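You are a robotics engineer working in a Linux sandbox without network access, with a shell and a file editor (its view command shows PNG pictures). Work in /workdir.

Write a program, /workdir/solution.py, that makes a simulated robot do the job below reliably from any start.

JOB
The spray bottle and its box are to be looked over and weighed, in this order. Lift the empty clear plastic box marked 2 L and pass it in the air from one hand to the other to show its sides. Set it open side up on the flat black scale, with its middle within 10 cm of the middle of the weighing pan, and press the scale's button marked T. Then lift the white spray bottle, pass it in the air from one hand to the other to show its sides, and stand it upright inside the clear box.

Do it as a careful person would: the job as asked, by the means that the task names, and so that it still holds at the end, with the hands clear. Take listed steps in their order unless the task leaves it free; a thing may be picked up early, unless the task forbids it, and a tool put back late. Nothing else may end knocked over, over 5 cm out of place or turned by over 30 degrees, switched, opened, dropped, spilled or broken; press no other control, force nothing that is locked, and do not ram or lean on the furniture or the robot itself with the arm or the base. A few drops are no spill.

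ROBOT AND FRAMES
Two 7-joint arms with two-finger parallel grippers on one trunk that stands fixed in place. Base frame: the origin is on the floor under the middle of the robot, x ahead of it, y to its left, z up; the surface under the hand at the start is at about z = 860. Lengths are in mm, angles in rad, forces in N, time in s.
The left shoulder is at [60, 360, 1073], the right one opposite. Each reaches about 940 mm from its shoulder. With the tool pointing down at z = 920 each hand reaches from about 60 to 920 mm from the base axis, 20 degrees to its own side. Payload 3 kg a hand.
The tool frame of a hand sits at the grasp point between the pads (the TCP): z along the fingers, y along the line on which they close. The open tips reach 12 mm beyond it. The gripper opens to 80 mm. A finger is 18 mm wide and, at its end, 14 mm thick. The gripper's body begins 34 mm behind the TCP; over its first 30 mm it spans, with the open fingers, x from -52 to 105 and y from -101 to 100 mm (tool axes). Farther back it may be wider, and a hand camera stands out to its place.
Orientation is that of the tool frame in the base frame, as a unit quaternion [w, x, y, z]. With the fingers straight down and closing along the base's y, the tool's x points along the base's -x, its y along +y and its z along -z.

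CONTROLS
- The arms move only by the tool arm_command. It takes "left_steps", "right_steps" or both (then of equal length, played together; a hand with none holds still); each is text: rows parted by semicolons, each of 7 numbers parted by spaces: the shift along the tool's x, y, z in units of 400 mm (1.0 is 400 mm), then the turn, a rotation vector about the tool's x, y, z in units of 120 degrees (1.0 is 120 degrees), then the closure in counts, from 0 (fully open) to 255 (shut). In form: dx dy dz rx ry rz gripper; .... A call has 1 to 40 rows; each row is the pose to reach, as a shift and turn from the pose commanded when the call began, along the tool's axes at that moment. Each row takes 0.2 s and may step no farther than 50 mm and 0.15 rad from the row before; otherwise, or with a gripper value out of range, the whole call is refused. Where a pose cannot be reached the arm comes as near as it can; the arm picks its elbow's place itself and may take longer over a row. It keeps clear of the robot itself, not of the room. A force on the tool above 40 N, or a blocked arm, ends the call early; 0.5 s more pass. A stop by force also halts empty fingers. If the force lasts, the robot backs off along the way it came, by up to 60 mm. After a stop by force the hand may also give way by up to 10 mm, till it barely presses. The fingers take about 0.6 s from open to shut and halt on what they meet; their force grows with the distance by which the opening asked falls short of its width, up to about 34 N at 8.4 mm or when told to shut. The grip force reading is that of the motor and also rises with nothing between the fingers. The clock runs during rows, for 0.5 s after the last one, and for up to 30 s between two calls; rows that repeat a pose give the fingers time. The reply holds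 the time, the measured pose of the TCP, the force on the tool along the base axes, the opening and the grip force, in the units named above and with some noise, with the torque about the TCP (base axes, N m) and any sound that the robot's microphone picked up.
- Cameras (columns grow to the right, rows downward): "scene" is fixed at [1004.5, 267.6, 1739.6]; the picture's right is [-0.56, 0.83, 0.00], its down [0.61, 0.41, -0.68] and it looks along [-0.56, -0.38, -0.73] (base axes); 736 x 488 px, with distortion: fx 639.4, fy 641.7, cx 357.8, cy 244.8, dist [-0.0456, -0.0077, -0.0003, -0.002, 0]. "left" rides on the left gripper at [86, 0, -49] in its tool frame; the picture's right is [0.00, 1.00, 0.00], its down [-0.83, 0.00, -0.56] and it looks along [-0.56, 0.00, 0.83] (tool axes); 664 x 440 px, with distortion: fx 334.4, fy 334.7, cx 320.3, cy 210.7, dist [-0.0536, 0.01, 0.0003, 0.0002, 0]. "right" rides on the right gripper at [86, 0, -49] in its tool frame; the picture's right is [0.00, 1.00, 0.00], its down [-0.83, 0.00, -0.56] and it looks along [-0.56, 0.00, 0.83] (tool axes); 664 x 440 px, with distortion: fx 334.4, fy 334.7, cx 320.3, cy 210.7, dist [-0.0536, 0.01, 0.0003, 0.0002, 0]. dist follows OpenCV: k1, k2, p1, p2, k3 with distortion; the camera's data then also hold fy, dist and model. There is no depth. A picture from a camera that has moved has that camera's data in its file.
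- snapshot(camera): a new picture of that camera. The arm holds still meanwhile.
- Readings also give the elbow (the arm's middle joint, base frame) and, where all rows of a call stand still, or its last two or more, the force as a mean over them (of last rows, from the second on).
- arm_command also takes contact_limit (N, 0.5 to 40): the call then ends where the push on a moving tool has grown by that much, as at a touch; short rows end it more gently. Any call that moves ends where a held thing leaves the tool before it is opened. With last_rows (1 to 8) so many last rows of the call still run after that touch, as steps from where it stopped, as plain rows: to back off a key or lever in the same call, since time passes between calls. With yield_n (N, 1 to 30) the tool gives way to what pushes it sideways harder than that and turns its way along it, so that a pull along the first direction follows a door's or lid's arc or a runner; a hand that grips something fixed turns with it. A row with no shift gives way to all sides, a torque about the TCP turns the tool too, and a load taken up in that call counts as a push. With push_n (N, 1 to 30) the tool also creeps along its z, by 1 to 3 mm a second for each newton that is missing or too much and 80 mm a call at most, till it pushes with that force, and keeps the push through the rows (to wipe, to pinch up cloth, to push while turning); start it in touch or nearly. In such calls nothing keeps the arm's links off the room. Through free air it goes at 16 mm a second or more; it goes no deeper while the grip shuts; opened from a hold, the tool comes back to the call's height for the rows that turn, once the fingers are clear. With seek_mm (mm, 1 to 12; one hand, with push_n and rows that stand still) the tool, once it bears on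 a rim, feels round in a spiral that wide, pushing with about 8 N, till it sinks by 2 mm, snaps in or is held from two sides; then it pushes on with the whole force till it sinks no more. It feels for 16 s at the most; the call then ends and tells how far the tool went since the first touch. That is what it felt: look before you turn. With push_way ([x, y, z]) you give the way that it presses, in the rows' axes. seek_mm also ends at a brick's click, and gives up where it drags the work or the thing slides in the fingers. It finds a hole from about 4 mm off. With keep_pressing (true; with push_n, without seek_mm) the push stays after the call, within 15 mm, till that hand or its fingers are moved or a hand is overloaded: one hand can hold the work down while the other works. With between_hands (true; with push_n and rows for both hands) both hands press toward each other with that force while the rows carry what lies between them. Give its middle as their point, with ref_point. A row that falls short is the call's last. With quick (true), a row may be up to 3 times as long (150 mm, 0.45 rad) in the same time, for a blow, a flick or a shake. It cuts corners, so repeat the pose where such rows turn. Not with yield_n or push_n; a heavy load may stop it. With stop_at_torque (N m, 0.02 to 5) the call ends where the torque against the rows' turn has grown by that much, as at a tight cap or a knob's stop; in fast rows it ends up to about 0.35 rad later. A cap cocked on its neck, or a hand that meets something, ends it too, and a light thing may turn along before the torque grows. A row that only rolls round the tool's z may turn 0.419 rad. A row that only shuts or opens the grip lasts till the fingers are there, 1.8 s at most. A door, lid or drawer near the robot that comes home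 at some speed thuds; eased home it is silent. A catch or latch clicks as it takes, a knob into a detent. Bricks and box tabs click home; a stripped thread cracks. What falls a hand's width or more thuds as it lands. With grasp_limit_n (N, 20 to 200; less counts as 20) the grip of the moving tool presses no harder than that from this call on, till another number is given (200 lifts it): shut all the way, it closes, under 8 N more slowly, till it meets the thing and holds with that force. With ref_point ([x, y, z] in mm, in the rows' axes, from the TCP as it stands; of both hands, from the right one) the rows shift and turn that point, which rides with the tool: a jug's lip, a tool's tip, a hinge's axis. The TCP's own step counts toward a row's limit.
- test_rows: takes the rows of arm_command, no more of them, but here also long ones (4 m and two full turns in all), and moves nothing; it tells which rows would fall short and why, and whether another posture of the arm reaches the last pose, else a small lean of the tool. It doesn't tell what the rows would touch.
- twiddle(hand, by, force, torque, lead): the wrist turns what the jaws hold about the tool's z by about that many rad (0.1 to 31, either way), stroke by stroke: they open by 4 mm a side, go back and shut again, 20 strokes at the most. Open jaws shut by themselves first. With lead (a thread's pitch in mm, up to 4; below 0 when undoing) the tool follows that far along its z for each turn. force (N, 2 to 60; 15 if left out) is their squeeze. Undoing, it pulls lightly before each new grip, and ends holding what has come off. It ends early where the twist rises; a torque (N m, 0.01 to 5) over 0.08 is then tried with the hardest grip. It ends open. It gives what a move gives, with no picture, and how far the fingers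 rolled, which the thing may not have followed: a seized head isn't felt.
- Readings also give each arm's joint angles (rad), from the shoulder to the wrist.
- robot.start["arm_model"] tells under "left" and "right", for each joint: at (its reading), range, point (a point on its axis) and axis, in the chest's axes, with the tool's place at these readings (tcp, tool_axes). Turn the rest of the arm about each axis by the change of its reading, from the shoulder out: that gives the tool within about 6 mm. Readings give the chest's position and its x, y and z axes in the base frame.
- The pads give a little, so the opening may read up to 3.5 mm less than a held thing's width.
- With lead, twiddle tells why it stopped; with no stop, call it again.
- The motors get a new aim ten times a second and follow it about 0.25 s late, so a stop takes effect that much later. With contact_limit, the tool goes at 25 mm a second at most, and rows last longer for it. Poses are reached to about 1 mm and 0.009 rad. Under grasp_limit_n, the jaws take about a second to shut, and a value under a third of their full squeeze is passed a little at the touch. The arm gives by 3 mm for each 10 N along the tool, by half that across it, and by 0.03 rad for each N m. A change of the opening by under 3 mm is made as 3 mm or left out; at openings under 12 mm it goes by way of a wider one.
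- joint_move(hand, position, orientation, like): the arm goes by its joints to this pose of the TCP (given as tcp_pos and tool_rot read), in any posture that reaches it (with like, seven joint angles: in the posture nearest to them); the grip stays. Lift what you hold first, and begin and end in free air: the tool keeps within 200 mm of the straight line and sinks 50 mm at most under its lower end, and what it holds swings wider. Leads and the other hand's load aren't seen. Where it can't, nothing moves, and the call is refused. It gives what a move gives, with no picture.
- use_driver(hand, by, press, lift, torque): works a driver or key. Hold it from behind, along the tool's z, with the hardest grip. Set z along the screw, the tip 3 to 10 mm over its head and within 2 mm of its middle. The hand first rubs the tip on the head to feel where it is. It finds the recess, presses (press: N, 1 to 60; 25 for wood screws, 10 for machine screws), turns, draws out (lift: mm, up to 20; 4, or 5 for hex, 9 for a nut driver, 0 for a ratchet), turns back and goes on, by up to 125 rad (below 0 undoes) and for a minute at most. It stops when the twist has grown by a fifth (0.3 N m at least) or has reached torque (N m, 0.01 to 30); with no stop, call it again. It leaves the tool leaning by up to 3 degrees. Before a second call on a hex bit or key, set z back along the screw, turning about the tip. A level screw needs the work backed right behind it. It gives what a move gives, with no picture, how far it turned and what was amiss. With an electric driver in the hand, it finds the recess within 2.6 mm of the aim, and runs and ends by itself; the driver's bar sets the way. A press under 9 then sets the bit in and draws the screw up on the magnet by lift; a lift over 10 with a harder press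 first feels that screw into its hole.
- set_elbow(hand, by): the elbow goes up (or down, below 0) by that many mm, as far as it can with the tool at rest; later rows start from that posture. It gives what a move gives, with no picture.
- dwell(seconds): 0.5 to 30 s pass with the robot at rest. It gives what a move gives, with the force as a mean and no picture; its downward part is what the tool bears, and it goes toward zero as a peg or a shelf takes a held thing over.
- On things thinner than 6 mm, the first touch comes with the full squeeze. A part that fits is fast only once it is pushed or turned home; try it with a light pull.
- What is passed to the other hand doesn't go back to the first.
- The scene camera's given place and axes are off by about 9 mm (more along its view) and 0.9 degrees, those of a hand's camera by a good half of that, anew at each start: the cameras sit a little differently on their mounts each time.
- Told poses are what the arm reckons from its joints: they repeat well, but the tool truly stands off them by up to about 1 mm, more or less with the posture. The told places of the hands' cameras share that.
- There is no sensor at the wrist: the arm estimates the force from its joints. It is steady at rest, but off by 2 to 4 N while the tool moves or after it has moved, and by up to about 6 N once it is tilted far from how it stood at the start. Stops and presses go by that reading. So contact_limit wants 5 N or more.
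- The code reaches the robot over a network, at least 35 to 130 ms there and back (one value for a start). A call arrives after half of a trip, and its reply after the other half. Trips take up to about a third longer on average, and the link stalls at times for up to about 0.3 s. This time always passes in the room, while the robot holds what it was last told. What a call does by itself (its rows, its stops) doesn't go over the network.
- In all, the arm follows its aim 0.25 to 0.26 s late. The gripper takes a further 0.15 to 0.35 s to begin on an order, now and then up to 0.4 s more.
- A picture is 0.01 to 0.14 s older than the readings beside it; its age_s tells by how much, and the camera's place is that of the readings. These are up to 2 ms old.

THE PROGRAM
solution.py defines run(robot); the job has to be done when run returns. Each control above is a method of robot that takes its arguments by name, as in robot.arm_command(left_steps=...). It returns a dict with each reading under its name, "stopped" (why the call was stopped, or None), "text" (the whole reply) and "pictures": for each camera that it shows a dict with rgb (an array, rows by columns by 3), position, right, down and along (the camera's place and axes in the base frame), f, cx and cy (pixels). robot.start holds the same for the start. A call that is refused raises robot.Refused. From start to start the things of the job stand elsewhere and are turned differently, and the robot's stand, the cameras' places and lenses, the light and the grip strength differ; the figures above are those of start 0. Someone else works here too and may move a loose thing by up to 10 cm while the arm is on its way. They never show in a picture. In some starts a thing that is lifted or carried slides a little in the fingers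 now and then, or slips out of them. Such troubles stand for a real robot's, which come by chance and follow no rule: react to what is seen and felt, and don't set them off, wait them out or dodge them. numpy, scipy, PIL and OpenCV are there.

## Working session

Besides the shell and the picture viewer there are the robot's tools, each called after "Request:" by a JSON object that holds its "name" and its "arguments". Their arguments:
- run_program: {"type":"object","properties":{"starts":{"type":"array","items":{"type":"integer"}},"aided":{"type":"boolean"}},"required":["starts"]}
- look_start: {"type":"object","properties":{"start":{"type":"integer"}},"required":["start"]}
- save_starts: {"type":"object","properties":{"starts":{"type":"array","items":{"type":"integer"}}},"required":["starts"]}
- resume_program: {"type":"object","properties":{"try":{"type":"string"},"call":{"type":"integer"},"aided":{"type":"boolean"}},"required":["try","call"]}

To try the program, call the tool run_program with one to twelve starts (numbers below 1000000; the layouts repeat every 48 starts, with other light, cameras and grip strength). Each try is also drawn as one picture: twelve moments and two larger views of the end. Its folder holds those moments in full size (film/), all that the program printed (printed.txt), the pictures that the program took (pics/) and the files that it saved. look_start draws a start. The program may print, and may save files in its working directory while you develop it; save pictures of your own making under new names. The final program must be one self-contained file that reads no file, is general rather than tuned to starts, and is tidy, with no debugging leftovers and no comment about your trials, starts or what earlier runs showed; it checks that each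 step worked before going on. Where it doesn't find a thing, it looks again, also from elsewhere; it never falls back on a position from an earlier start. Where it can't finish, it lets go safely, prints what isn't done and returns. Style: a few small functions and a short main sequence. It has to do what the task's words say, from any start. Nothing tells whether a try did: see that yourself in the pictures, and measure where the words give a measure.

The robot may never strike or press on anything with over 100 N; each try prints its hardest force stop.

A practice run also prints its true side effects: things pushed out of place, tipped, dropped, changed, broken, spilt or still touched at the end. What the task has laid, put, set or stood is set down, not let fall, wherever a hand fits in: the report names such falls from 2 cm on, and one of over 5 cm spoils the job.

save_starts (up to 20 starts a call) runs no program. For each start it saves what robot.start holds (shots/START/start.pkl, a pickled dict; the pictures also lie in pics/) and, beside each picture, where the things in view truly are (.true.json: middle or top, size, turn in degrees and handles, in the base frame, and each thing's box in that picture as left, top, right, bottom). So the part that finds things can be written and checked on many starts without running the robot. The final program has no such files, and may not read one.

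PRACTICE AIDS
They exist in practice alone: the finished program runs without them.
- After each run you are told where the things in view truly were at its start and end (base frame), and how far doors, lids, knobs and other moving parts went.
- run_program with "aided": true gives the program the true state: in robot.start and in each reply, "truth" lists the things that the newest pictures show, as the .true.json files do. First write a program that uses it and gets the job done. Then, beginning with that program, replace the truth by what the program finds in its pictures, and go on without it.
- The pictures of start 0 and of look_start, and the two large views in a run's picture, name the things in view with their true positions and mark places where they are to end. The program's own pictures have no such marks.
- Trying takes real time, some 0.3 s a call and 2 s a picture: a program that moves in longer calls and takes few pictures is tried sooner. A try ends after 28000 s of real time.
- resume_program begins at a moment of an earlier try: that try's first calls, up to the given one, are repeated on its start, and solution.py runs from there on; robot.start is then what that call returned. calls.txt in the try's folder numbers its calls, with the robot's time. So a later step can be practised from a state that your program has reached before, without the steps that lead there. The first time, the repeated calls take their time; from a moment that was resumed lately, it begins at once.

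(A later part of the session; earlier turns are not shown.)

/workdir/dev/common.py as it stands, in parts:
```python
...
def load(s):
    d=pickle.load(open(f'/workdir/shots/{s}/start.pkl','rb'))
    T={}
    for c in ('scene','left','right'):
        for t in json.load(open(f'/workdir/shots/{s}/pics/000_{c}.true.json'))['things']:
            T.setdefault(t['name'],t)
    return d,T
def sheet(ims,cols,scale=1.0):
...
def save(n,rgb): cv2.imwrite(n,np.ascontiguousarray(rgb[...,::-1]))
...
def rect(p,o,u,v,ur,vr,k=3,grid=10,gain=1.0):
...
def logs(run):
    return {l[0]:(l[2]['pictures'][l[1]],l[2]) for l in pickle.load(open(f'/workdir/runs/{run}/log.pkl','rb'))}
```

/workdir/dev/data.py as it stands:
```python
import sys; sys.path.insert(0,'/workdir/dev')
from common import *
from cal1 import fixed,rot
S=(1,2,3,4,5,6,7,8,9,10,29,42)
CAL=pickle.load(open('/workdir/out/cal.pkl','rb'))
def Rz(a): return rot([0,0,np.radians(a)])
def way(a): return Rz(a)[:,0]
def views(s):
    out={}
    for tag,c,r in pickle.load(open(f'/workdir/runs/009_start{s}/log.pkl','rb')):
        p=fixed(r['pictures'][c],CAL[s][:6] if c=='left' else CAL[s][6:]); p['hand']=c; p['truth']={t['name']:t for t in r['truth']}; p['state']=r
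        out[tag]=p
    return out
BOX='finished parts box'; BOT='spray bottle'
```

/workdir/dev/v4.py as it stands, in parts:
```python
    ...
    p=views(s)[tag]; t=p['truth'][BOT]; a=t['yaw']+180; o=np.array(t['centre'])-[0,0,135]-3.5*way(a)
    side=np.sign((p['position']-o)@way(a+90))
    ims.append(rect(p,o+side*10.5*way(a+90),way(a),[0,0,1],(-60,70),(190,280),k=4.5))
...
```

View /workdir/out/a.png

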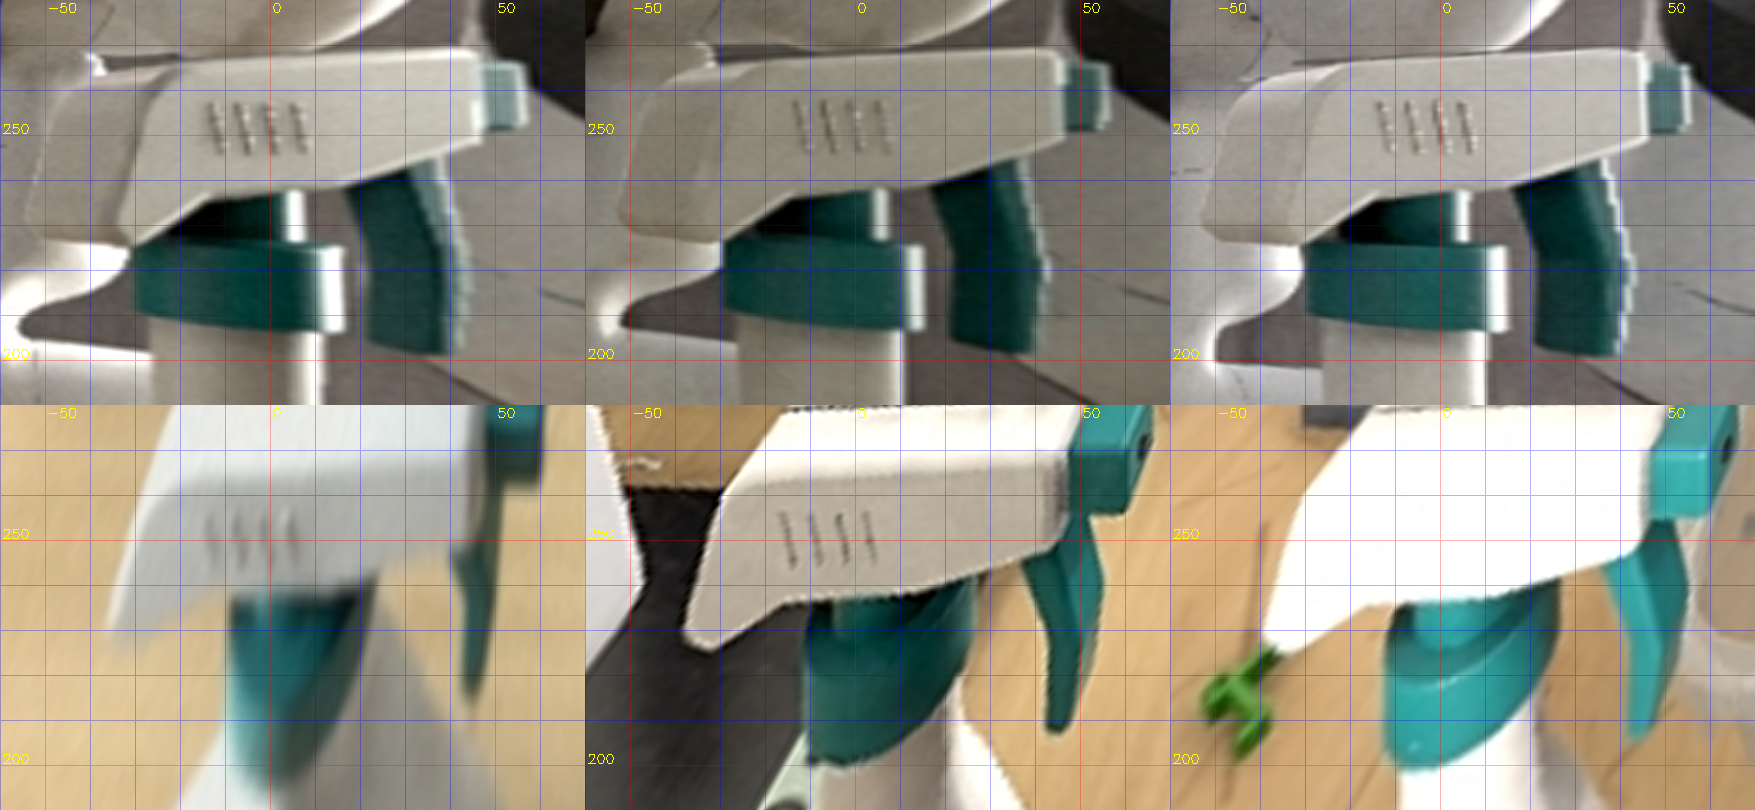

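```bash
cd /workdir/dev
cat > vis.py <<'E'
import cv2, numpy as np
from scipy.ndimage import gaussian_filter1d
from scipy.spatial.transform import Rotation
TABLE=860.
def rot(v): return Rotation.from_rotvec(v).as_matrix()
def Rz(a): return rot([0,0,np.radians(a)])
def frame(p,R=np.eye(3)):
    T=np.eye(4); T[:3,:3]=R; T[:3,3]=p; return T
def place(T,X): return np.asarray(X,float)@T[:3,:3].T+T[:3,3]
def slab(hx,hy,r,zs,at=(0,0),n=5):
    a=np.concatenate([np.linspace(k,k+1,n) for k in range(4)])*np.pi/2
    sx,sy=np.repeat([[1,-1,-1,1],[1,1,-1,-1]],n,1)
    xy=np.c_[sx*(hx-r)+r*np.cos(a),sy*(hy-r)+r*np.sin(a)]+at
    return np.vstack([np.c_[xy,np.full(4*n,z)] for z in zs])
def prism(profile,hy): return np.array([(x,y,z) for x,z in profile for y in (-hy,hy)],float)
def ring(hx,hy,r,z,step=14):
    P=slab(hx,hy,r,[z]); P=np.vstack([P,P[:1]]); s=np.r_[0,np.cumsum(np.linalg.norm(np.diff(P,axis=0),axis=1))]
    t=np.linspace(0,s[-1],int(s[-1]/step),endpoint=False); return np.column_stack([np.interp(t,s,c) for c in P.T])
PALE,TEAL,DARK,LIGHT=(-.5,0,1.5),(-1,.5,.5),(-1,0,0),(0,1,0)
BOXM=[(slab(124.5,84.5,45,[82]),PALE)]
BOTM=[(np.vstack([slab(52,29,28,[3,95]),slab(46,26,25,[118]),slab(18,16,16,[170])]),PALE),
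      (slab(14,14,14,[170,207]),PALE),
      (slab(16,16,16,[207,226]),TEAL),
      (prism([(-35,238),(-30,257),(-22,265),(45,269),(47,249),(15,238.5),(-15,236)],11),PALE),
      (prism([(-35,238),(-37,228),(-33,225),(-15,236)],11),PALE),
      (slab(6,7.5,2,[252,267],(53,0)),TEAL)]
SCALEM=[(slab(105,81,18,[3,17],(-18,0)),DARK),(slab(12,29.5,1,[18],(-104,0)),LIGHT)]
BOXP=[('pale',ring(121,81,42,82),1),('pale',ring(128,88,48,82),-1)]
SCALEP=[('dark',ring(101,77,15,18)-[18,0,0],1),('dark',ring(109,85,22,18)-[18,0,0],-1),('dark',ring(9,26,2,18,8)-[104,0,0],-.3)]
BOTP=[('teal',[(0,0,216)],.6),('teal',[(53,0,260)],.6),('teal',[(41,0,225)],.2),
      ('white',[(x,0,258) for x in (-20,0,20,38)],.4),('white',[(0,0,185)],.1),('white',[(-20,0,135),(20,0,135)],.2)]
class View:
    def __init__(s,pic,tcp,opening):
        s.T=frame(pic['position'],np.column_stack([pic['right'],pic['down'],pic['along']]))
        s.f=np.array([pic['f'],pic['fy']]); s.c=np.array([pic['cx'],pic['cy']]); s.k=pic['dist']
        s.rgb=pic['rgb']; s.log=cv2.GaussianBlur(np.log(pic['rgb']+np.float32(20)),(0,0),0.8)
        s.clear=np.ones(s.rgb.shape[:2],np.float32)
        for side in (1,-1):
            finger=np.vstack([slab(11,10,1,[14],(0,opening/2+8)),slab(13,26,1,[-34],(0,opening/2+24))])*[1,side,1]
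            cv2.fillConvexPoly(s.clear,cv2.convexHull(s.project(place(tcp,finger)).astype(np.int32)),0)
    def project(s,X):
        X=(X-s.T[:3,3])@s.T[:3,:3]
        n=np.clip(X[...,:2]/np.maximum(X[...,2:],1e-3),-1.6,1.6); r=(n*n).sum(-1,keepdims=True)
        return (n*(1+s.k[0]*r+s.k[1]*r*r)*s.f+s.c).astype(np.float32)
    def cue(s,name):
        r,g,b=s.log.transpose(2,0,1)
        if name=='teal': m=np.clip(np.minimum(g-r,b-r+.1)*5-.75,0,1)*(abs(b-g)<.35)
        elif name=='white': m=np.clip((b-r+.35)*6,0,1)*np.clip((r-4.3)*3,0,1)-.3
        else:
            m=s.log@np.float32(PALE if name=='pale' else DARK)
            m=np.tanh((m-cv2.GaussianBlur(m,(0,0),5))*12)
        return (m*s.clear).astype(np.float32)
def sample(img,uv,mode=cv2.INTER_LINEAR): return cv2.remap(img,np.float32(uv),None,mode)
def search(views,probes,yaws,cell=3,lo=(250,-800),hi=(1000,700),base=TABLE):
    xy=np.stack(np.meshgrid(*[np.arange(a,b,cell) for a,b in zip(lo,hi)],indexing='ij'),-1)
    layers=[sum(sample(v.cue(name),v.project(np.dstack([xy,np.full(xy.shape[:2],base+pts[0][2])]))) for v in views)*w/len(pts) for name,pts,w in probes]
    best=(-np.inf,None)
    for yaw in yaws:
        score=sum(np.roll(layer,-np.round(p[:2]/cell).astype(int),(0,1)) for layer,(_,pts,_) in zip(layers,probes) for p in pts@Rz(yaw).T)
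        i=np.unravel_index(score.argmax(),score.shape)
        if score[i]>best[0]: best=(score[i],frame([*xy[i],base],Rz(yaw)))
    return best[1],best[0]
REACH=60
def edges(v,model,T):
    label=np.zeros(v.clear.shape,np.float32); found=[]
    for k in np.argsort([-np.linalg.norm(place(T,pts.mean(0))-v.T[:3,3]) for pts,_ in model]):
        pts,colour=model[k]; uv=v.project(place(T,pts)); hull=cv2.convexHull(uv,returnPoints=False)[:,0]
        cv2.fillConvexPoly(label,np.round(uv[hull]).astype(np.int32),int(k)+1)
        for a,b in zip(hull,np.roll(hull,-1)):
            d=uv[b]-uv[a]; size=np.hypot(*d); n=int(size/(3 if colour==TEAL else 6)+.6)
            found+=[(*(pts[a]+(pts[b]-pts[a])*(i+.5)/n),d[1]/size,-d[0]/size,k+1,*colour) for i in range(n)]
    X,N,part,W=np.split(np.array(found),[3,5,6],1); uv=v.project(place(T,X))
    rays=uv[:,None]+N[:,None]*np.arange(-REACH-1,REACH+2)[:,None]
    inner,outer=sample(label,rays[:,[REACH-1,REACH+3]],cv2.INTER_NEAREST).T
    free=sample(v.clear,rays)>.99
    keep=(inner==part[:,0])&((outer==0)|(W!=PALE).any(1))&free[:,REACH+1]
    line=(sample(v.log,rays)*W[:,None]).sum(2)
    profile=np.tanh(np.maximum(line[:,:-2]-line[:,2:],0)*8)*free[:,:-2]*free[:,2:]
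    J=np.column_stack([((v.project(place(T@frame(d[:3],rot(d[3:]/100)),X))-uv)*N).sum(1) for d in np.eye(6)])*[1,1,1,100,100,100]
    return J[keep],profile[keep]
def fit(views,model,T,spread,pivot=(0,0,0)):
    rng=np.random.default_rng(0); spread=np.r_[spread[:3],np.radians(spread[3:])]+1e-6
    model=[(pts-pivot,c) for pts,c in model]; T=T@frame(pivot)
    cov=np.diag(spread**2); total=np.zeros(6)
    for blur in (6,5,4,3,2,1.5,1,1,1):
        J,profile=map(np.vstack,zip(*(edges(v,model,T) for v in views)))
        if len(J)<25: return T@frame(-np.array(pivot)),0,len(J)
        profile=gaussian_filter1d(profile,blur)*max(1,blur/1.5)
        d=rng.multivariate_normal(np.zeros(6),cov,2000)
        t=np.clip(np.round(d@J.T).astype(int)+REACH,0,2*REACH)
        score=profile[np.arange(len(J)),t].mean(1)-.003*(((total+d)/spread)**2).sum(1)
        elite=d[np.argsort(-score)[:60]]; step=elite.mean(0); cov=np.cov(elite.T)*1.8; total+=step
        T=T@frame(step[:3],rot(step[3:]))
    return T@frame(-np.array(pivot)),score.max(),len(J)
def draw(v,model,T,im=None,k=1,col=(255,0,0)):
    im=cv2.resize((v.rgb*(.5+.5*v.clear[...,None])).astype(np.uint8),None,fx=k,fy=k,interpolation=cv2.INTER_CUBIC) if im is None else im
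    for pts,c in model:
        uv=(v.project(place(T,pts))+.5)*k-.5
        h=cv2.convexHull((uv*16).astype(np.int32)); cv2.polylines(im,[h],True,col,1,cv2.LINE_AA,4)
    return im
E
cat >> data.py <<'E'
from vis import *
def mk(p):
    r=p['state']; h=p['hand']; w,x,y,z=r[h+'_tool_rot']
    v=View(p,frame(r[h+'_tcp_pos'],Rotation.from_quat([x,y,z,w]).as_matrix()),r[h+'_opening']); v.truth=p['truth']; return v
def true(v,name):
    if name=='scale': return frame(np.array(v['bench scale pan']['top'])-[0,0,18])
    t=v[name]
    if name==BOX: return frame(np.array(t['centre'])-[0,0,41],Rz(t['yaw']))
    return frame(np.array(t['centre'])-[0,0,135]-3.5*way(t['yaw']+180),Rz(t['yaw']+180))
def err(T,G,sym=360):
    a=np.degrees(np.arctan2(T[1,0],T[0,0])-np.arctan2(G[1,0],G[0,0])); a=(a+sym/2)%sym-sym/2
    return '%5.1f %5.1f %5.1f a%5.1f t%4.1f'%(*(T[:3,3]-G[:3,3]),a,np.degrees(np.arccos(min(1,T[2,2]))))
E
cat > t3.py <<'E'
from data import *
import time
ims=[]
for s in S:
    V=views(s); vs=[mk(V[f's{h}{i}']) for h in 'lr' for i in range(3)]; _,TR=load(s); row=[]; t0=time.time(); im=[None,None]
    for name,P,M,yaws,sym in ((BOX,BOXP,BOXM,range(0,180,4),180),(BOT,BOTP,BOTM,range(0,360,8),360),('scale',SCALEP,SCALEM,range(0,360,4),360)):
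        T,sc=search(vs,P,yaws); G=true(TR,name)
        T2,q,n=fit(vs,M,T,[4,4,0,0,0,4])
        row.append('%.1f (%s) -> %s q%.2f n%d'%(sc,err(T,G,sym)[:11],err(T2,G,sym)[:25],q,n))
        im=[draw(vs[k],M,T2,i) for k,i in zip((1,4),im)]
    ims+=im
    print(s,' | '.join(row),'%.0fs'%(time.time()-t0))
save('/workdir/out/a.png',sheet(ims[:8],4,.7))
E
python3 t3.py
```

```text
1 4.4 (  1.0   0.0) ->  -0.3  -0.4   0.0 a  0.3  q0.77 n365 | 5.7 (-12.7  -2.6) ->  -0.3  -0.4   0.0 a -0.6  q0.79 n430 | 3.4 (  1.0  -1.0) ->   0.2   2.2   0.0 a  0.5  q0.68 n454 3s
2 4.8 ( -1.0   1.0) ->  -0.7   0.6  -0.0 a  0.0  q0.75 n359 | 3.8 ( -1.9  -0.1) ->   0.8   0.7   0.0 a -0.2  q0.82 n322 | 3.8 (  1.0   1.0) ->  -0.1   4.1   0.0 a  0.9  q0.78 n409 2s
3 4.3 (  1.0  -1.0) ->  -0.3  -0.0  -0.0 a -0.3  q0.73 n363 | 4.3 ( -0.5  15.0) ->  -0.4   0.5   0.0 a -0.3  q0.71 n440 | 5.0 (  3.0  -2.0) ->   0.9   3.3   0.0 a  0.5  q0.76 n445 3s
4 4.1 (  0.0   3.0) ->  -0.5  -0.4  -0.0 a -0.3  q0.55 n426 | 5.0 (-11.0   7.1) ->   1.1   1.7   0.0 a  0.3  q0.59 n389 | 3.7 (-49.0   4.0) -> -41.9   3.4   0.0 a-89.5  q0.46 n369 3s
5 4.5 (  0.0   0.0) ->   0.8  -0.2  -0.0 a -0.8  q0.74 n355 | 5.4 ( -8.9   6.5) ->   0.7   0.6   0.0 a -0.8  q0.68 n343 | 4.3 (  4.0  -2.0) ->   1.6   3.2   0.0 a  0.7  q0.78 n417 3s
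6 4.5 ( -2.0   1.0) ->  -0.5   0.9   0.0 a -0.0  q0.68 n386 | 4.8 (  1.5  14.0) ->  -0.7   2.2  -0.0 a -0.6  q0.77 n426 | 4.1 (  0.0   1.0) ->  -0.5   4.2  -0.0 a  0.4  q0.73 n443 3s
7 4.4 (  0.0   0.0) ->   0.1  -1.3   0.0 a -0.9  q0.76 n374 | 5.7 (-11.5  -1.5) ->  -0.4  -1.9   0.0 a -1.3  q0.70 n356 | 4.5 (  3.0  -2.0) ->   1.1   1.9  -0.0 a  0.5  q0.76 n435 2s
8 5.0 ( -1.0  -1.0) ->  -0.5  -0.6   0.0 a -0.1  q0.78 n386 | 5.7 ( -5.5   4.9) ->  -0.1  -0.1   0.0 a  1.2  q0.76 n506 | 3.5 (  4.0  -4.0) ->   1.2   2.6  -0.0 a  0.7  q0.61 n477 3s
9 5.0 ( -1.0   1.0) ->  -1.8  -0.8  -0.0 a  0.2  q0.67 n423 | 3.1 (-12.2  -5.7) ->  -0.4  -1.9   0.0 a -0.6  q0.73 n241 | 3.5 (-52.0   4.0) -> -43.7   2.5   0.0 a-90.6  q0.46 n344 2s
10 4.2 (  0.0  -1.0) ->  -0.6  -2.3  -0.0 a  0.0  q0.74 n383 | 4.3 ( -4.5  11.1) ->  -1.1  -2.1   0.0 a -0.0  q0.68 n392 | 4.7 (-48.0   1.0) -> -44.3   0.0  -0.0 a-91.0  q0.44 n446 2s
29 4.6 ( -1.0   0.0) ->  -0.9  -0.4   0.0 a -0.4  q0.67 n439 | 5.7 (-20.5   1.5) ->  -2.8  -0.1   0.0 a-18.9  q0.42 n408 | 2.8 ( -1.0  -6.0) ->  -0.2   1.2  -0.0 a -0.5  q0.73 n330 2s
42 4.4 ( -2.0  -2.0) ->  -1.8  -1.2   0.0 a  0.2  q0.74 n348 | 5.3 (  0.4   7.6) ->  -0.6  -0.1  -0.0 a -0.2  q0.74 n523 | 3.1 ( -1.0   3.0) ->   0.6   3.1  -0.0 a  1.3  q0.81 n315 2s
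```

```bash
cd /workdir/dev && cat > v5.py <<'E'
from data import *
acc=[];acc2=[]
for s in S:
    V=views(s); _,TR=load(s); P=np.array(TR['bench scale pan']['top'])
    for tag in ('sr1','sr2','sl1'): acc.append(rect(V[tag],P,[1,0,0],[0,1,0],(-150,120),(-110,110),k=3,grid=0))
    acc2.append(rect(V['Thigh'],P,[1,0,0],[0,1,0],(-150,120),(-110,110),k=3,grid=0))
out=[]
for a in (acc,acc2):
    m=np.median(a,0).astype(np.uint8)
    for g in range(-150,120,10): cv2.line(m,((g+150)*3,325-5*(g%50==0)),((g+150)*3,335),(255,0,0),1)
    for g in range(-110,110,10): cv2.line(m,(445-5*(g%50==0),(g+110)*3),(455,(g+110)*3),(255,0,0),1)
    out.append(m)
save('/workdir/out/a.png',sheet(out,2))
E
python3 v5.py
```

```text
(no output)
```

View /workdir/out/a.png

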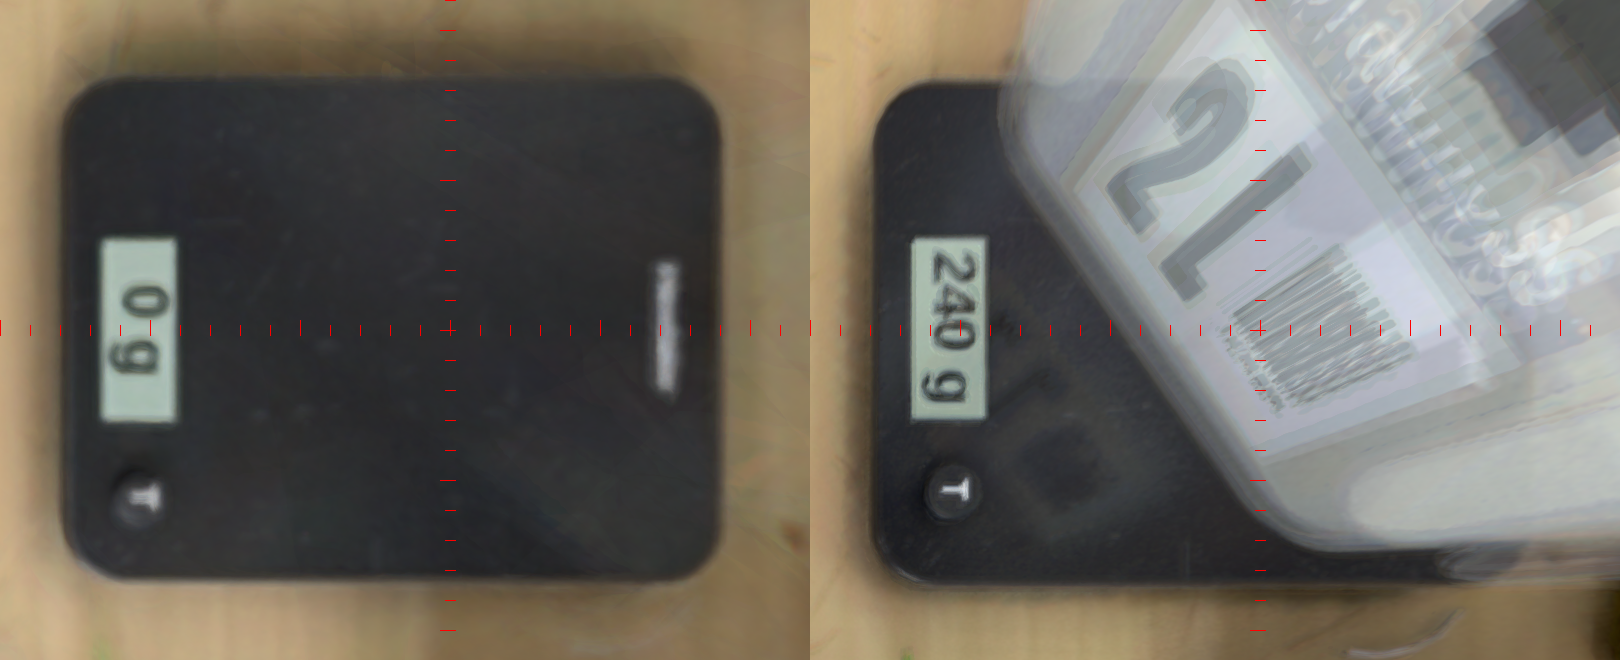

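```bash
cd /workdir/dev && python3 - <<'E'
s=open('vis.py').read()
s=s.replace("SCALEM=[(slab(105,81,18,[3,17],(-18,0)),DARK),(slab(12,29.5,1,[18],(-104,0)),LIGHT)]","SCALEM=[(slab(109.5,83.5,20,[18],(-19.5,0)),DARK),(slab(12.5,30.3,1,[18.5],(-103.5,0)),LIGHT)]")
s=s.replace("SCALEP=[('dark',ring(101,77,15,18)-[18,0,0],1),('dark',ring(109,85,22,18)-[18,0,0],-1),('dark',ring(9,26,2,18,8)-[104,0,0],-.3)]","SCALEP=[('dark',ring(105.5,79.5,16,18)-[19.5,0,0],1),('dark',ring(113.5,87.5,24,18)-[19.5,0,0],-1),('dark',ring(9,27,2,18,8)-[103.5,0,0],-.5)]")
s=s.replace("""    best=(-np.inf,None)
""","""    peaks=[]
""").replace("""        if score[i]>best[0]: best=(score[i],frame([*xy[i],base],Rz(yaw)))
    return best[1],best[0]""","""        peaks.append((score[i],frame([*xy[i],base],Rz(yaw))))
    out=[]
    for score,T in sorted(peaks,key=lambda p:-p[0]):
        if all(np.abs(place(T,np.eye(3)*100)-place(U,np.eye(3)*100)).max()>25 for U in out): out.append(T)
    return out[:4]""")
s=s.replace("""    for k in np.argsort([-np.linalg.norm(place(T,pts.mean(0))-v.T[:3,3]) for pts,_ in model]):""","""    for k in np.argsort([(c==DARK)*-1e3-np.linalg.norm(place(T,pts.mean(0))-v.T[:3,3]) for pts,c in model]):""")
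open('vis.py','w').write(s)
E
cat > t3.py <<'E'
from data import *
import time
ims=[]
for s in S:
    V=views(s); vs=[mk(V[f's{h}{i}']) for h in 'lr' for i in range(3)]; _,TR=load(s); row=[]; t0=time.time(); im=[None,None]
    for name,P,M,yaws,sym in ((BOX,BOXP,BOXM,range(0,180,4),180),(BOT,BOTP,BOTM,range(0,360,8),360),('scale',SCALEP,SCALEM,range(0,360,4),360)):
        G=true(TR,name); F=[fit(vs,M,T,[9,9,0,0,0,9]) for T in search(vs,P,yaws)]
        T2,q,n=max(F,key=lambda f:f[1])
        row.append('%s q%s n%d'%(err(T2,G,sym)[:25].replace('  0.0','').replace(' -0.0',''),' '.join('%.2f'%f[1] for f in F),n))
        im=[draw(vs[k],M,T2,i) for k,i in zip((1,4),im)]
    ims+=im
    print(s,' | '.join(row),'%.0fs'%(time.time()-t0))
save('/workdir/out/a.png',sheet(ims[:6],3,.8))
E
python3 t3.py
```

```text
1  -0.4  -0.7  a  0.3  q0.77 0.37 0.50 0.46 n364 |   0.1  -0.2  a -0.2  q0.83 0.80 0.20 0.82 n429 |  -1.5   1.3  a  0.2  q0.68 0.65 0.67 0.34 n448 5s
2  -0.7   0.6  a  0.1  q0.75 0.33 0.35 0.36 n359 |   0.9   0.6  a  0.1  q0.81 0.79 0.77 0.75 n324 |  -1.9   1.9  a  0.1  q0.81 0.71 0.81 0.43 n410 5s
3  -0.5  -0.6  a -0.3  q0.73 0.33 0.34 0.49 n363 |  -0.1   0.4  a  0.2  q0.78 0.80 0.76 0.74 n439 |   0.1   0.4  a  q0.84 0.74 0.45 0.43 n439 5s
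4 318.5 -434.1  a 10.2 q0.56 0.33 0.70 0.26 n134 |   1.5   1.5  a -0.8  q0.65 0.63 0.65 0.57 n385 |  -0.3   2.4  a  0.2  q0.86 0.77 0.85 0.45 n331 4s
5   1.0  -0.2  a -0.7  q0.74 0.35 0.37 0.27 n356 |   1.1   0.5  a  0.4  q0.71 0.69 0.71 0.70 n339 |   0.2   1.7  a  0.7  q0.80 0.70 0.45 0.78 n419 5s
6  -0.4   1.0  a -0.1  q0.69 0.35 0.32 0.34 n385 |  -0.6   1.8  a -0.3  q0.82 0.79 0.80 0.30 n428 |  -2.3   2.0  a -0.1  q0.80 0.69 0.38 0.78 n437 5s
7   0.1  -1.3  a -1.0  q0.76 0.40 0.35 0.29 n374 |  -0.1  -1.7  a -0.1  q0.74 0.71 0.74 0.62 n360 |   0.1  -0.6  a  0.4  q0.82 0.73 0.43 0.82 n427 5s
8  -0.6  -0.6  a -0.1  q0.78 0.78 0.41 0.35 n385 |   0.1  -0.6  a -0.4  q0.79 0.34 0.37 0.77 n506 |   0.2  -0.3  a  0.1  q0.65 0.57 0.64 0.64 n472 5s
9  -1.8  -0.6  a  0.2  q0.68 0.34 0.37 0.67 n423 |  -0.1  -2.1  a  0.2  q0.76 0.74 0.51 0.51 n240 |  -3.3   0.9  a  q0.83 0.76 0.83 0.44 n341 5s
10  -0.6  -2.4  a  q0.74 0.26 0.38 0.35 n383 |  -0.9  -2.9  a -1.3  q0.75 0.76 0.72 0.27 n390 |  -0.3  -2.8  a  q0.84 0.74 0.42 0.83 n436 5s
29  -0.7  -1.2  a -0.3  q0.67 0.38 0.35 0.65 n439 |  -0.8   a  1.1  q0.75 0.78 0.79 0.74 n395 |  -1.5   0.7  a -0.1  q0.73 0.72 0.29 0.72 n324 5s
42  -1.7  -1.1  a  q0.75 0.38 0.36 0.73 n347 |  -0.4  -0.2  a  0.3  q0.76 0.76 0.74 0.23 n519 |  -1.1   0.7  a  0.1  q0.85 0.80 0.84 0.41 n315 5s
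```

View /workdir/out/a.png

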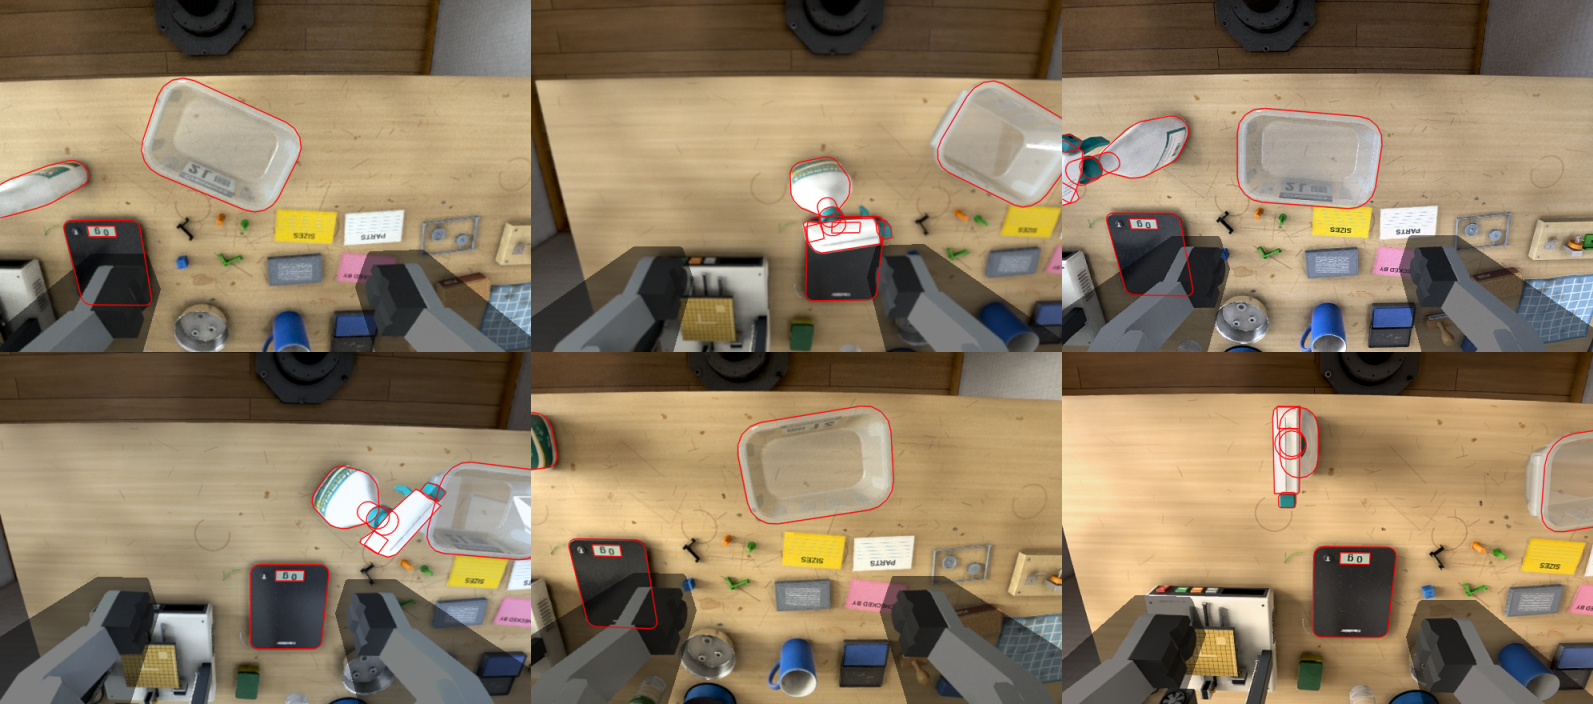

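```bash
cd /workdir/dev && python3 - <<'E'
s=open('vis.py').read()
i=s.index('def fit('); j=s.index('def draw(')
s=s[:i]+'''def fit(views,model,T,spread,about=None):
    rng=np.random.default_rng(0); spread=np.r_[spread[:3],np.radians(spread[3:])]+1e-6
    A=T if about is None else about; own=np.linalg.inv(A)@T
    model=[(place(own,pts),c) for pts,c in model]
    cov=np.diag(spread**2); total=np.zeros(6)
    for blur in (7,6,5,4,3,2.5,2,1.5,1,1,1):
        J,sharp=map(np.vstack,zip(*(edges(v,model,A) for v in views)))
        if len(J)<25: return T,0,len(J)
        profile=gaussian_filter1d(sharp,blur)*max(1,blur/1.5)
        d=rng.multivariate_normal(np.zeros(6),cov,1500)
        t=np.clip(np.round(d@J.T).astype(int)+REACH,0,2*REACH)
        score=profile[np.arange(len(J)),t].mean(1)-.003*(((total+d)/spread)**2).sum(1)
        elite=d[np.argsort(-score)[:50]]; step=elite.mean(0); cov=np.cov(elite.T)*1.8+np.outer(step,step)/2; total+=step
        A=A@frame(step[:3],rot(step[3:]))
    return A@own,support(sharp),len(J)
def support(p):
    return p[:,REACH-2:REACH+3].max(1).mean()-np.mean([p[:,REACH+k-2:REACH+k+3].max(1) for k in (-24,-16,-9,9,16,24)])
'''+s[j:]
s=s.replace("BOXM=[(slab(124.5,84.5,45,[82]),PALE)]","BOXM=[(slab(124.5,84.5,45,[82]),PALE)]\nBOXM2=[(slab(125,85,45,[76,82]),PALE),(np.vstack([slab(97,57,28,[3]),slab(114,74,36,[74])]),PALE)]\nBOXM3=[(slab(125,85,45,[76,82]),PALE)]")
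open('vis.py','w').write(s)
E
cat > t4.py <<'E'
from data import *
import vis
rng=np.random.default_rng(1)
VV={s:{k:(mk(p),p) for k,p in views(s).items() if k in ('sl0','sl1','sl2','sr0','sr1','sr2','boxlook','boxhover','placed','rightpre0','rightpre','leftsees','Thigh')} for s in S}
def tcp(p,h):
    r=p['state']; w,x,y,z=r[h+'_tool_rot']; return frame(r[h+'_tcp_pos'],Rotation.from_quat([x,y,z,w]).as_matrix())
for mn in ('BOXM','BOXM2','BOXM3'):
  M=getattr(vis,mn); print(mn)
  for tags,holder in ((('sl0','sl1','sl2','sr0','sr1','sr2'),None),(('boxlook',),None),(('boxhover',),None),(('placed',),None),(('rightpre0',),'left'),(('rightpre',),'left'),(('leftsees',),'right')):
    E=[];Q=[];N=[]
    for s in S:
        vs=[VV[s][t][0] for t in tags]; p=VV[s][tags[0]][1]; G=true(p['truth'],BOX)
        if holder:
            A=tcp(p,holder); sp=np.array([8,1.5,8,2,6,2]); d=rng.normal(size=6)*sp
            D=A@frame(d[:3],rot(np.radians(d[3:])))@np.linalg.inv(A); T,q,n=fit(vs,M,D@G,sp,A)
        else:
            d=rng.normal(size=3)*[6,6,4]; T,q,n=fit(vs,M,G@frame([d[0],d[1],0],Rz(d[2])),[8,8,0,0,0,6])
        e=np.linalg.inv(G)@T; E.append([*place(e,[0,0,41])-[0,0,41],*np.degrees(Rotation.from_matrix(e[:3,:3]).as_rotvec())]); Q.append(q); N.append(n)
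    E=np.array(E); np.set_printoptions(suppress=True,precision=1,linewidth=200)
    print('  %-10s'%tags[0],'rms',np.sqrt((E**2).mean(0)),'max',abs(E).max(0),'q %.2f %.2f'%(min(Q),np.median(Q)),'n',min(N))
E
time python3 t4.py
```

```text
BOXM
  sl0        rms [1.  1.  0.  0.  0.  0.4] max [2.2 1.7 0.  0.  0.  1. ] q 0.52 0.62 n 347
  boxlook    rms [1.  0.8 0.  0.  0.  0.3] max [2.5 1.8 0.  0.  0.  0.7] q 0.59 0.65 n 130
  boxhover   rms [3.8 2.  0.  0.  0.  1.2] max [7.5 3.8 0.  0.  0.  2.2] q 0.41 0.48 n 105
  placed     rms [3.2 2.8 0.  0.  0.  0.4] max [4.2 3.9 0.  0.  0.  0.8] q 0.61 0.65 n 121
  rightpre0  rms [2.  1.1 1.3 0.4 0.7 0.4] max [4.2 1.8 2.4 1.  1.6 0.8] q 0.59 0.66 n 147
  rightpre   rms [1.7 2.6 2.2 0.6 1.  0.4] max [3.5 3.7 4.1 1.6 2.1 0.7] q 0.48 0.55 n 122
  leftsees   rms [2.5 2.3 3.7 1.9 1.9 1.5] max [3.8 3.9 6.2 3.6 2.8 3.4] q 0.39 0.49 n 98
BOXM2
  sl0        rms [0.7 0.6 0.  0.  0.  0.4] max [1.6 1.2 0.  0.  0.  0.7] q 0.59 0.66 n 357
  boxlook    rms [0.9 0.6 0.  0.  0.  0.3] max [1.9 1.  0.  0.  0.  0.9] q 0.58 0.64 n 130
  boxhover   rms [2.4 2.1 0.  0.  0.  0.9] max [5.5 4.1 0.  0.  0.  1.9] q 0.40 0.46 n 103
  placed     rms [5.2 1.7 0.  0.  0.  0.4] max [16.9  2.8  0.   0.   0.   1. ] q 0.39 0.65 n 122
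  rightpre0  rms [1.5 1.2 0.8 0.4 0.7 0.4] max [3.2 2.  1.7 0.7 1.7 0.6] q 0.59 0.66 n 147
  rightpre   rms [1.5 2.8 2.3 1.8 0.9 0.5] max [3.3 7.5 3.5 5.6 2.  0.8] q 0.27 0.56 n 117
  leftsees   rms [11.8  2.9  7.4  2.1  4.9  1.3] max [35.3  5.7 15.9  5.1 12.8  2.6] q 0.19 0.43 n 97
BOXM3
  sl0        rms [0.9 0.8 0.  0.  0.  0.4] max [1.8 1.5 0.  0.  0.  1. ] q 0.56 0.63 n 351
  boxlook    rms [0.9 0.7 0.  0.  0.  0.3] max [1.8 1.4 0.  0.  0.  0.9] q 0.58 0.64 n 130
  boxhover   rms [2.4 2.1 0.  0.  0.  0.9] max [5.5 4.1 0.  0.  0.  1.9] q 0.40 0.46 n 103
  placed     rms [5.1 1.8 0.  0.  0.  0.4] max [16.9  3.   0.   0.   0.   1. ] q 0.40 0.65 n 121
  rightpre0  rms [1.5 1.2 0.9 0.5 0.7 0.3] max [3.  2.1 1.7 1.2 1.8 0.4] q 0.59 0.67 n 147
  rightpre   rms [1.6 1.7 2.3 0.9 0.7 0.5] max [3.2 3.5 3.7 1.8 1.3 0.9] q 0.51 0.56 n 122
  leftsees   rms [1.4 2.6 3.7 2.1 1.8 1.3] max [3.  4.7 8.  4.2 2.8 2.9] q 0.39 0.47 n 97
real	0m34.609s
user	1m4.590s
sys	0m1.343s
```

```bash
cd /workdir/dev && cat > t5.py <<'E'
from data import *
rng=np.random.default_rng(1)
VV={s:{k:(mk(p),p) for k,p in views(s).items() if k in ('sl0','sl1','sl2','sr0','sr1','sr2','hover','parked','pre','leftside','leftpre','rightsees','end','Thigh','Tdone','placed','far')} for s in S}
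def tcp(p,h):
    r=p['state']; w,x,y,z=r[h+'_tool_rot']; return frame(r[h+'_tcp_pos'],Rotation.from_quat([x,y,z,w]).as_matrix())
for M,name,cases in ((BOTM,BOT,((('sl0','sl1','sl2','sr0','sr1','sr2'),None),(('hover',),None),(('parked',),None),(('pre',),None),(('end',),None),(('leftside',),'right'),(('leftpre',),'right'),(('leftside','leftpre'),'right'),(('rightsees',),'left'),(('far',),'left'))),(SCALEM,'scale',((('Thigh',),None),(('placed',),None),(('sr0','sr1','sr2','sl0','sl1'),None)))):
  for tags,holder in cases:
    E=[];Q=[];N=[]
    for s in S:
        vs=[VV[s][t][0] for t in tags]; p=VV[s][tags[0]][1]; G=true(p['truth'] if name==BOT else load(s)[1],name)
        if holder:
            A=tcp(p,holder); sp=np.array([6,1.5,6,1.5,4,1.5]); d=rng.normal(size=6)*sp*.8
            D=A@frame(d[:3],rot(np.radians(d[3:])))@np.linalg.inv(A); T,q,n=fit(vs,M,D@G,sp,A)
        else:
            d=rng.normal(size=3)*[4,4,3]; T,q,n=fit(vs,M,G@frame([d[0],d[1],0],Rz(d[2])),[6,6,0,0,0,5])
        pt=np.array([0,0,254] if name==BOT else [-104,-55,21])
        e=np.linalg.inv(G)@T; E.append([*place(e,pt)-pt,*np.degrees(Rotation.from_matrix(e[:3,:3]).as_rotvec())]); Q.append(q); N.append(n)
    E=np.array(E); np.set_printoptions(suppress=True,precision=1,linewidth=200)
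    print('  %-10s'%tags[0],'mean',E.mean(0)[:3],'rms',np.sqrt((E**2).mean(0)),'max',abs(E).max(0),'q %.2f %.2f'%(min(Q),np.median(Q)),'n',min(N))
E
time python3 t5.py
```

```text
  sl0        mean [-0.5  0.4  0. ] rms [1.1 1.1 0.  0.  0.  0.5] max [1.9 2.7 0.  0.  0.  1. ] q 0.59 0.74 n 238
  hover      mean [-1.5  0.1 -0. ] rms [1.8 0.9 0.  0.  0.  0.7] max [2.9 2.  0.  0.  0.  1.3] q 0.75 0.79 n 126
  parked     mean [-0.8 -0.1  0. ] rms [1.2 1.  0.  0.  0.  0.6] max [1.9 1.7 0.  0.  0.  0.9] q 0.75 0.82 n 115
  pre        mean [-2.7  1.3 -0. ] rms [5.2 2.3 0.  0.  0.  3. ] max [12.6  4.6  0.   0.   0.   7.4] q 0.30 0.36 n 171
  end        mean [ 2.4 -0.3  0. ] rms [7.3 1.4 0.  0.  0.  7.4] max [13.5  3.5  0.   0.   0.  16.2] q 0.31 0.50 n 107
  leftside   mean [ 1.2 -1.   0.8] rms [2.  1.5 0.8 0.5 0.6 0.8] max [2.9 2.1 1.3 0.7 1.2 1.4] q 0.53 0.57 n 179
  leftpre    mean [ 5.2 -1.   0.2] rms [6.2 1.4 0.8 1.  1.4 1.1] max [10.4  2.6  1.3  1.9  2.6  1.9] q 0.48 0.52 n 122
  leftside   mean [ 0.7 -0.9  0.5] rms [1.7 1.3 0.6 0.3 0.5 0.8] max [3.3 2.7 1.1 0.6 1.4 1.3] q 0.53 0.55 n 313
  rightsees  mean [ 5.4  0.2 -1.4] rms [6.2 1.7 2.  1.1 5.9 1.8] max [12.8  2.8  3.9  2.8 10.   3.2] q 0.41 0.47 n 161
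  far        mean [7.6 2.9 2.9] rms [7.9 3.  4.5 2.8 4.4 1.6] max [12.1  5.   9.9  3.6  9.5  2.7] q 0.27 0.33 n 144
  Thigh      mean [-0.9 -0.4 -0. ] rms [1.3 1.2 0.  0.  0.  0.5] max [3.  3.  0.  0.  0.  0.7] q 0.56 0.60 n 136
  placed     mean [-0.2 -0.2 -0. ] rms [1.3 0.9 0.  0.  0.  0.8] max [3.2 1.6 0.  0.  0.  2.9] q 0.50 0.56 n 182
  sr0        mean [-0.8  0.1 -0. ] rms [1.4 1.2 0.  0.  0.  0.2] max [2.7 2.8 0.  0.  0.  0.4] q 0.52 0.67 n 307
real	0m27.264s
user	0m48.833s
sys	0m1.633s
```

```bash
cd /workdir/dev && cat > t6.py <<'E'
from data import *
rng=np.random.default_rng(1)
VV={s:{k:(mk(p),p) for k,p in views(s).items() if k in ('hover','pre','boxhover','boxlook','leftpre','end')} for s in S}
for M,name,tag in ((BOTM,BOT,'hover'),(BOTM,BOT,'pre'),(BOTM,BOT,'end'),(BOXM,BOX,'boxhover'),(BOXM,BOX,'boxlook')):
    good=[];bad=[]
    for s in S:
        v,p=VV[s][tag]; G=true(p['truth'],name); pt=np.array([0,0,100.])
        for k in range(10):
            r=rng.uniform(25,100) if k>1 else rng.uniform(0,3); a=rng.uniform(0,360); T0=G@frame(r*way(a),Rz(rng.normal()*(8 if k>1 else 1)))
            T,q,n=fit([v],M,T0,[8,8,0,0,0,5])
            shift=np.linalg.norm(T[:3,3]-T0[:3,3]); e=np.linalg.norm(T[:3,3]-G[:3,3])
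            if k<2: good.append((q,shift))
            elif shift<12: bad.append((round(q,2),int(e)))
    good=np.array(good); print(tag,'true q min %.2f shift max %.1f'%(good[:,0].min(),good[:,1].max()),'false',sorted(bad)[::-1][:6])
E
time python3 t6.py
```

```text
hover true q min 0.75 shift max 4.2 false [(np.float64(0.2), 78), (np.float64(0.16), 83), (np.float64(0.13), 88), (np.float64(0.12), 91), (np.float64(0.12), 65), (np.float64(0.11), 90)]
pre true q min 0.29 shift max 13.9 false [(np.float64(0.42), 35), (np.float64(0.37), 31), (np.float64(0.34), 36), (np.float64(0.28), 49), (np.float64(0.25), 47), (np.float64(0.25), 45)]
end true q min 0.30 shift max 15.5 false [(np.float64(0.26), 101), (np.float64(0.25), 89), (np.float64(0.22), 31), (np.float64(0.2), 47), (np.float64(0.19), 82), (np.float64(0.18), 84)]
boxhover true q min 0.41 shift max 9.4 false [(np.float64(0.23), 83), (np.float64(0.21), 92), (np.float64(0.2), 31), (np.float64(0.19), 52), (np.float64(0.18), 86), (np.float64(0.18), 52)]
boxlook true q min 0.58 shift max 4.3 false [(np.float64(0.26), 49), (np.float64(0.25), 44), (np.float64(0.2), 87), (np.float64(0.15), 91), (np.float64(0.14), 71), (np.float64(0.14), 68)]
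real	0m56.100s
user	1m49.878s
sys	0m0.511s
```

```bash
cd /workdir && grep -hv -E "TRUTH|HEARD" runs/009_start*/printed.txt | sed -E 's/.*\] //' | sed -E 's/[0-9.]+/N/g' | sort | uniq -c | sort -rn | head; grep -B1 -A2 -h "contact" runs/009_start3/printed.txt | cut -c1-260; python3 - <<'E'
import sys; sys.path.insert(0,'dev')
from data import *
L=logs('009_start3'); print(L['down'][1]['text'][:600]); print(sorted(L['down'][1].keys()))
for s in S:
    V=views(s); row=[]
    for tag in ('Thigh','Tdone'):
        v=mk(V[tag]); T,q,n=fit([v],SCALEM,true(load(s)[1],'scale'),[8,8,0,0,0,5])
        g=np.stack(np.meshgrid(np.arange(-112,-94.),np.arange(-25,26.),[18.5]),-1)[:,:,0]
        a=sample(v.log,v.project(place(T,g)))[...,1]
        row.append('%.2f'%(np.percentile(a,80)-np.percentile(a[44:],15)))
    print(s,row,end='; ')
E
```

```text
    658 
     47 stopped in row N (right hand): the force on the tool changed by as much as was asked; the commanded pose now lies on the row's line, as far along as the tool got
     12                                                                                                                                                                                                                                                                                                                                                                                                                                                                                                                                                                                                                                                                                                                                                                                                                                                                                                                                                                                                                                                                                                                                                                                                                                                                                                                                                                                                                    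                                                                                                                                                                                                                                                                                                                                                                                                                                                                                                                                                                                                                                                                                                                                                                                                                                                                                                                                                                                                                                                                                                                                                                                                                                                                                                                                                                                                                                                                                                                                                                                                                                                                                                     
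     11 stopped in row N (left hand): the force on the tool changed by as much as was asked; the commanded pose now lies on the row's line, as far along as the tool got
taken
['arm_model', 'chest axes', 'chest position', "left joints allow a turn about the tool's z of", 'left_contact_force', 'left_elbow', 'left_grip_force', 'left_joint angles', 'left_mean force', 'left_opening', 'left_tcp_pos', 'left_tool_rot', 'left_wrist_torque', 'pictures', "right joints allow a turn about the tool's z of", 'right_contact_force', 'right_elbow', 'right_grip_force', 'right_joint angles', 'right_mean force', 'right_opening', 'right_tcp_pos', 'right_tool_rot', 'right_wrist_torque', 'stopped', 'stopped in row 7 (right hand)', 'stopped in row 8 (right hand)', 't', 'taken', 'text', 'truth']
1 ['0.40', '-0.01']; 2 ['0.34', '-0.01']; 3 ['0.68', '0.01']; 4 ['0.92', '0.04']; 5 ['0.53', '0.01']; 6 ['0.52', '0.00']; 7 ['1.17', '0.01']; 8 ['0.35', '-0.00']; 9 ['0.43', '-0.01']; 10 ['0.76', '0.00']; 29 ['0.57', '0.00']; 42 ['0.46', '-0.01']; 
```

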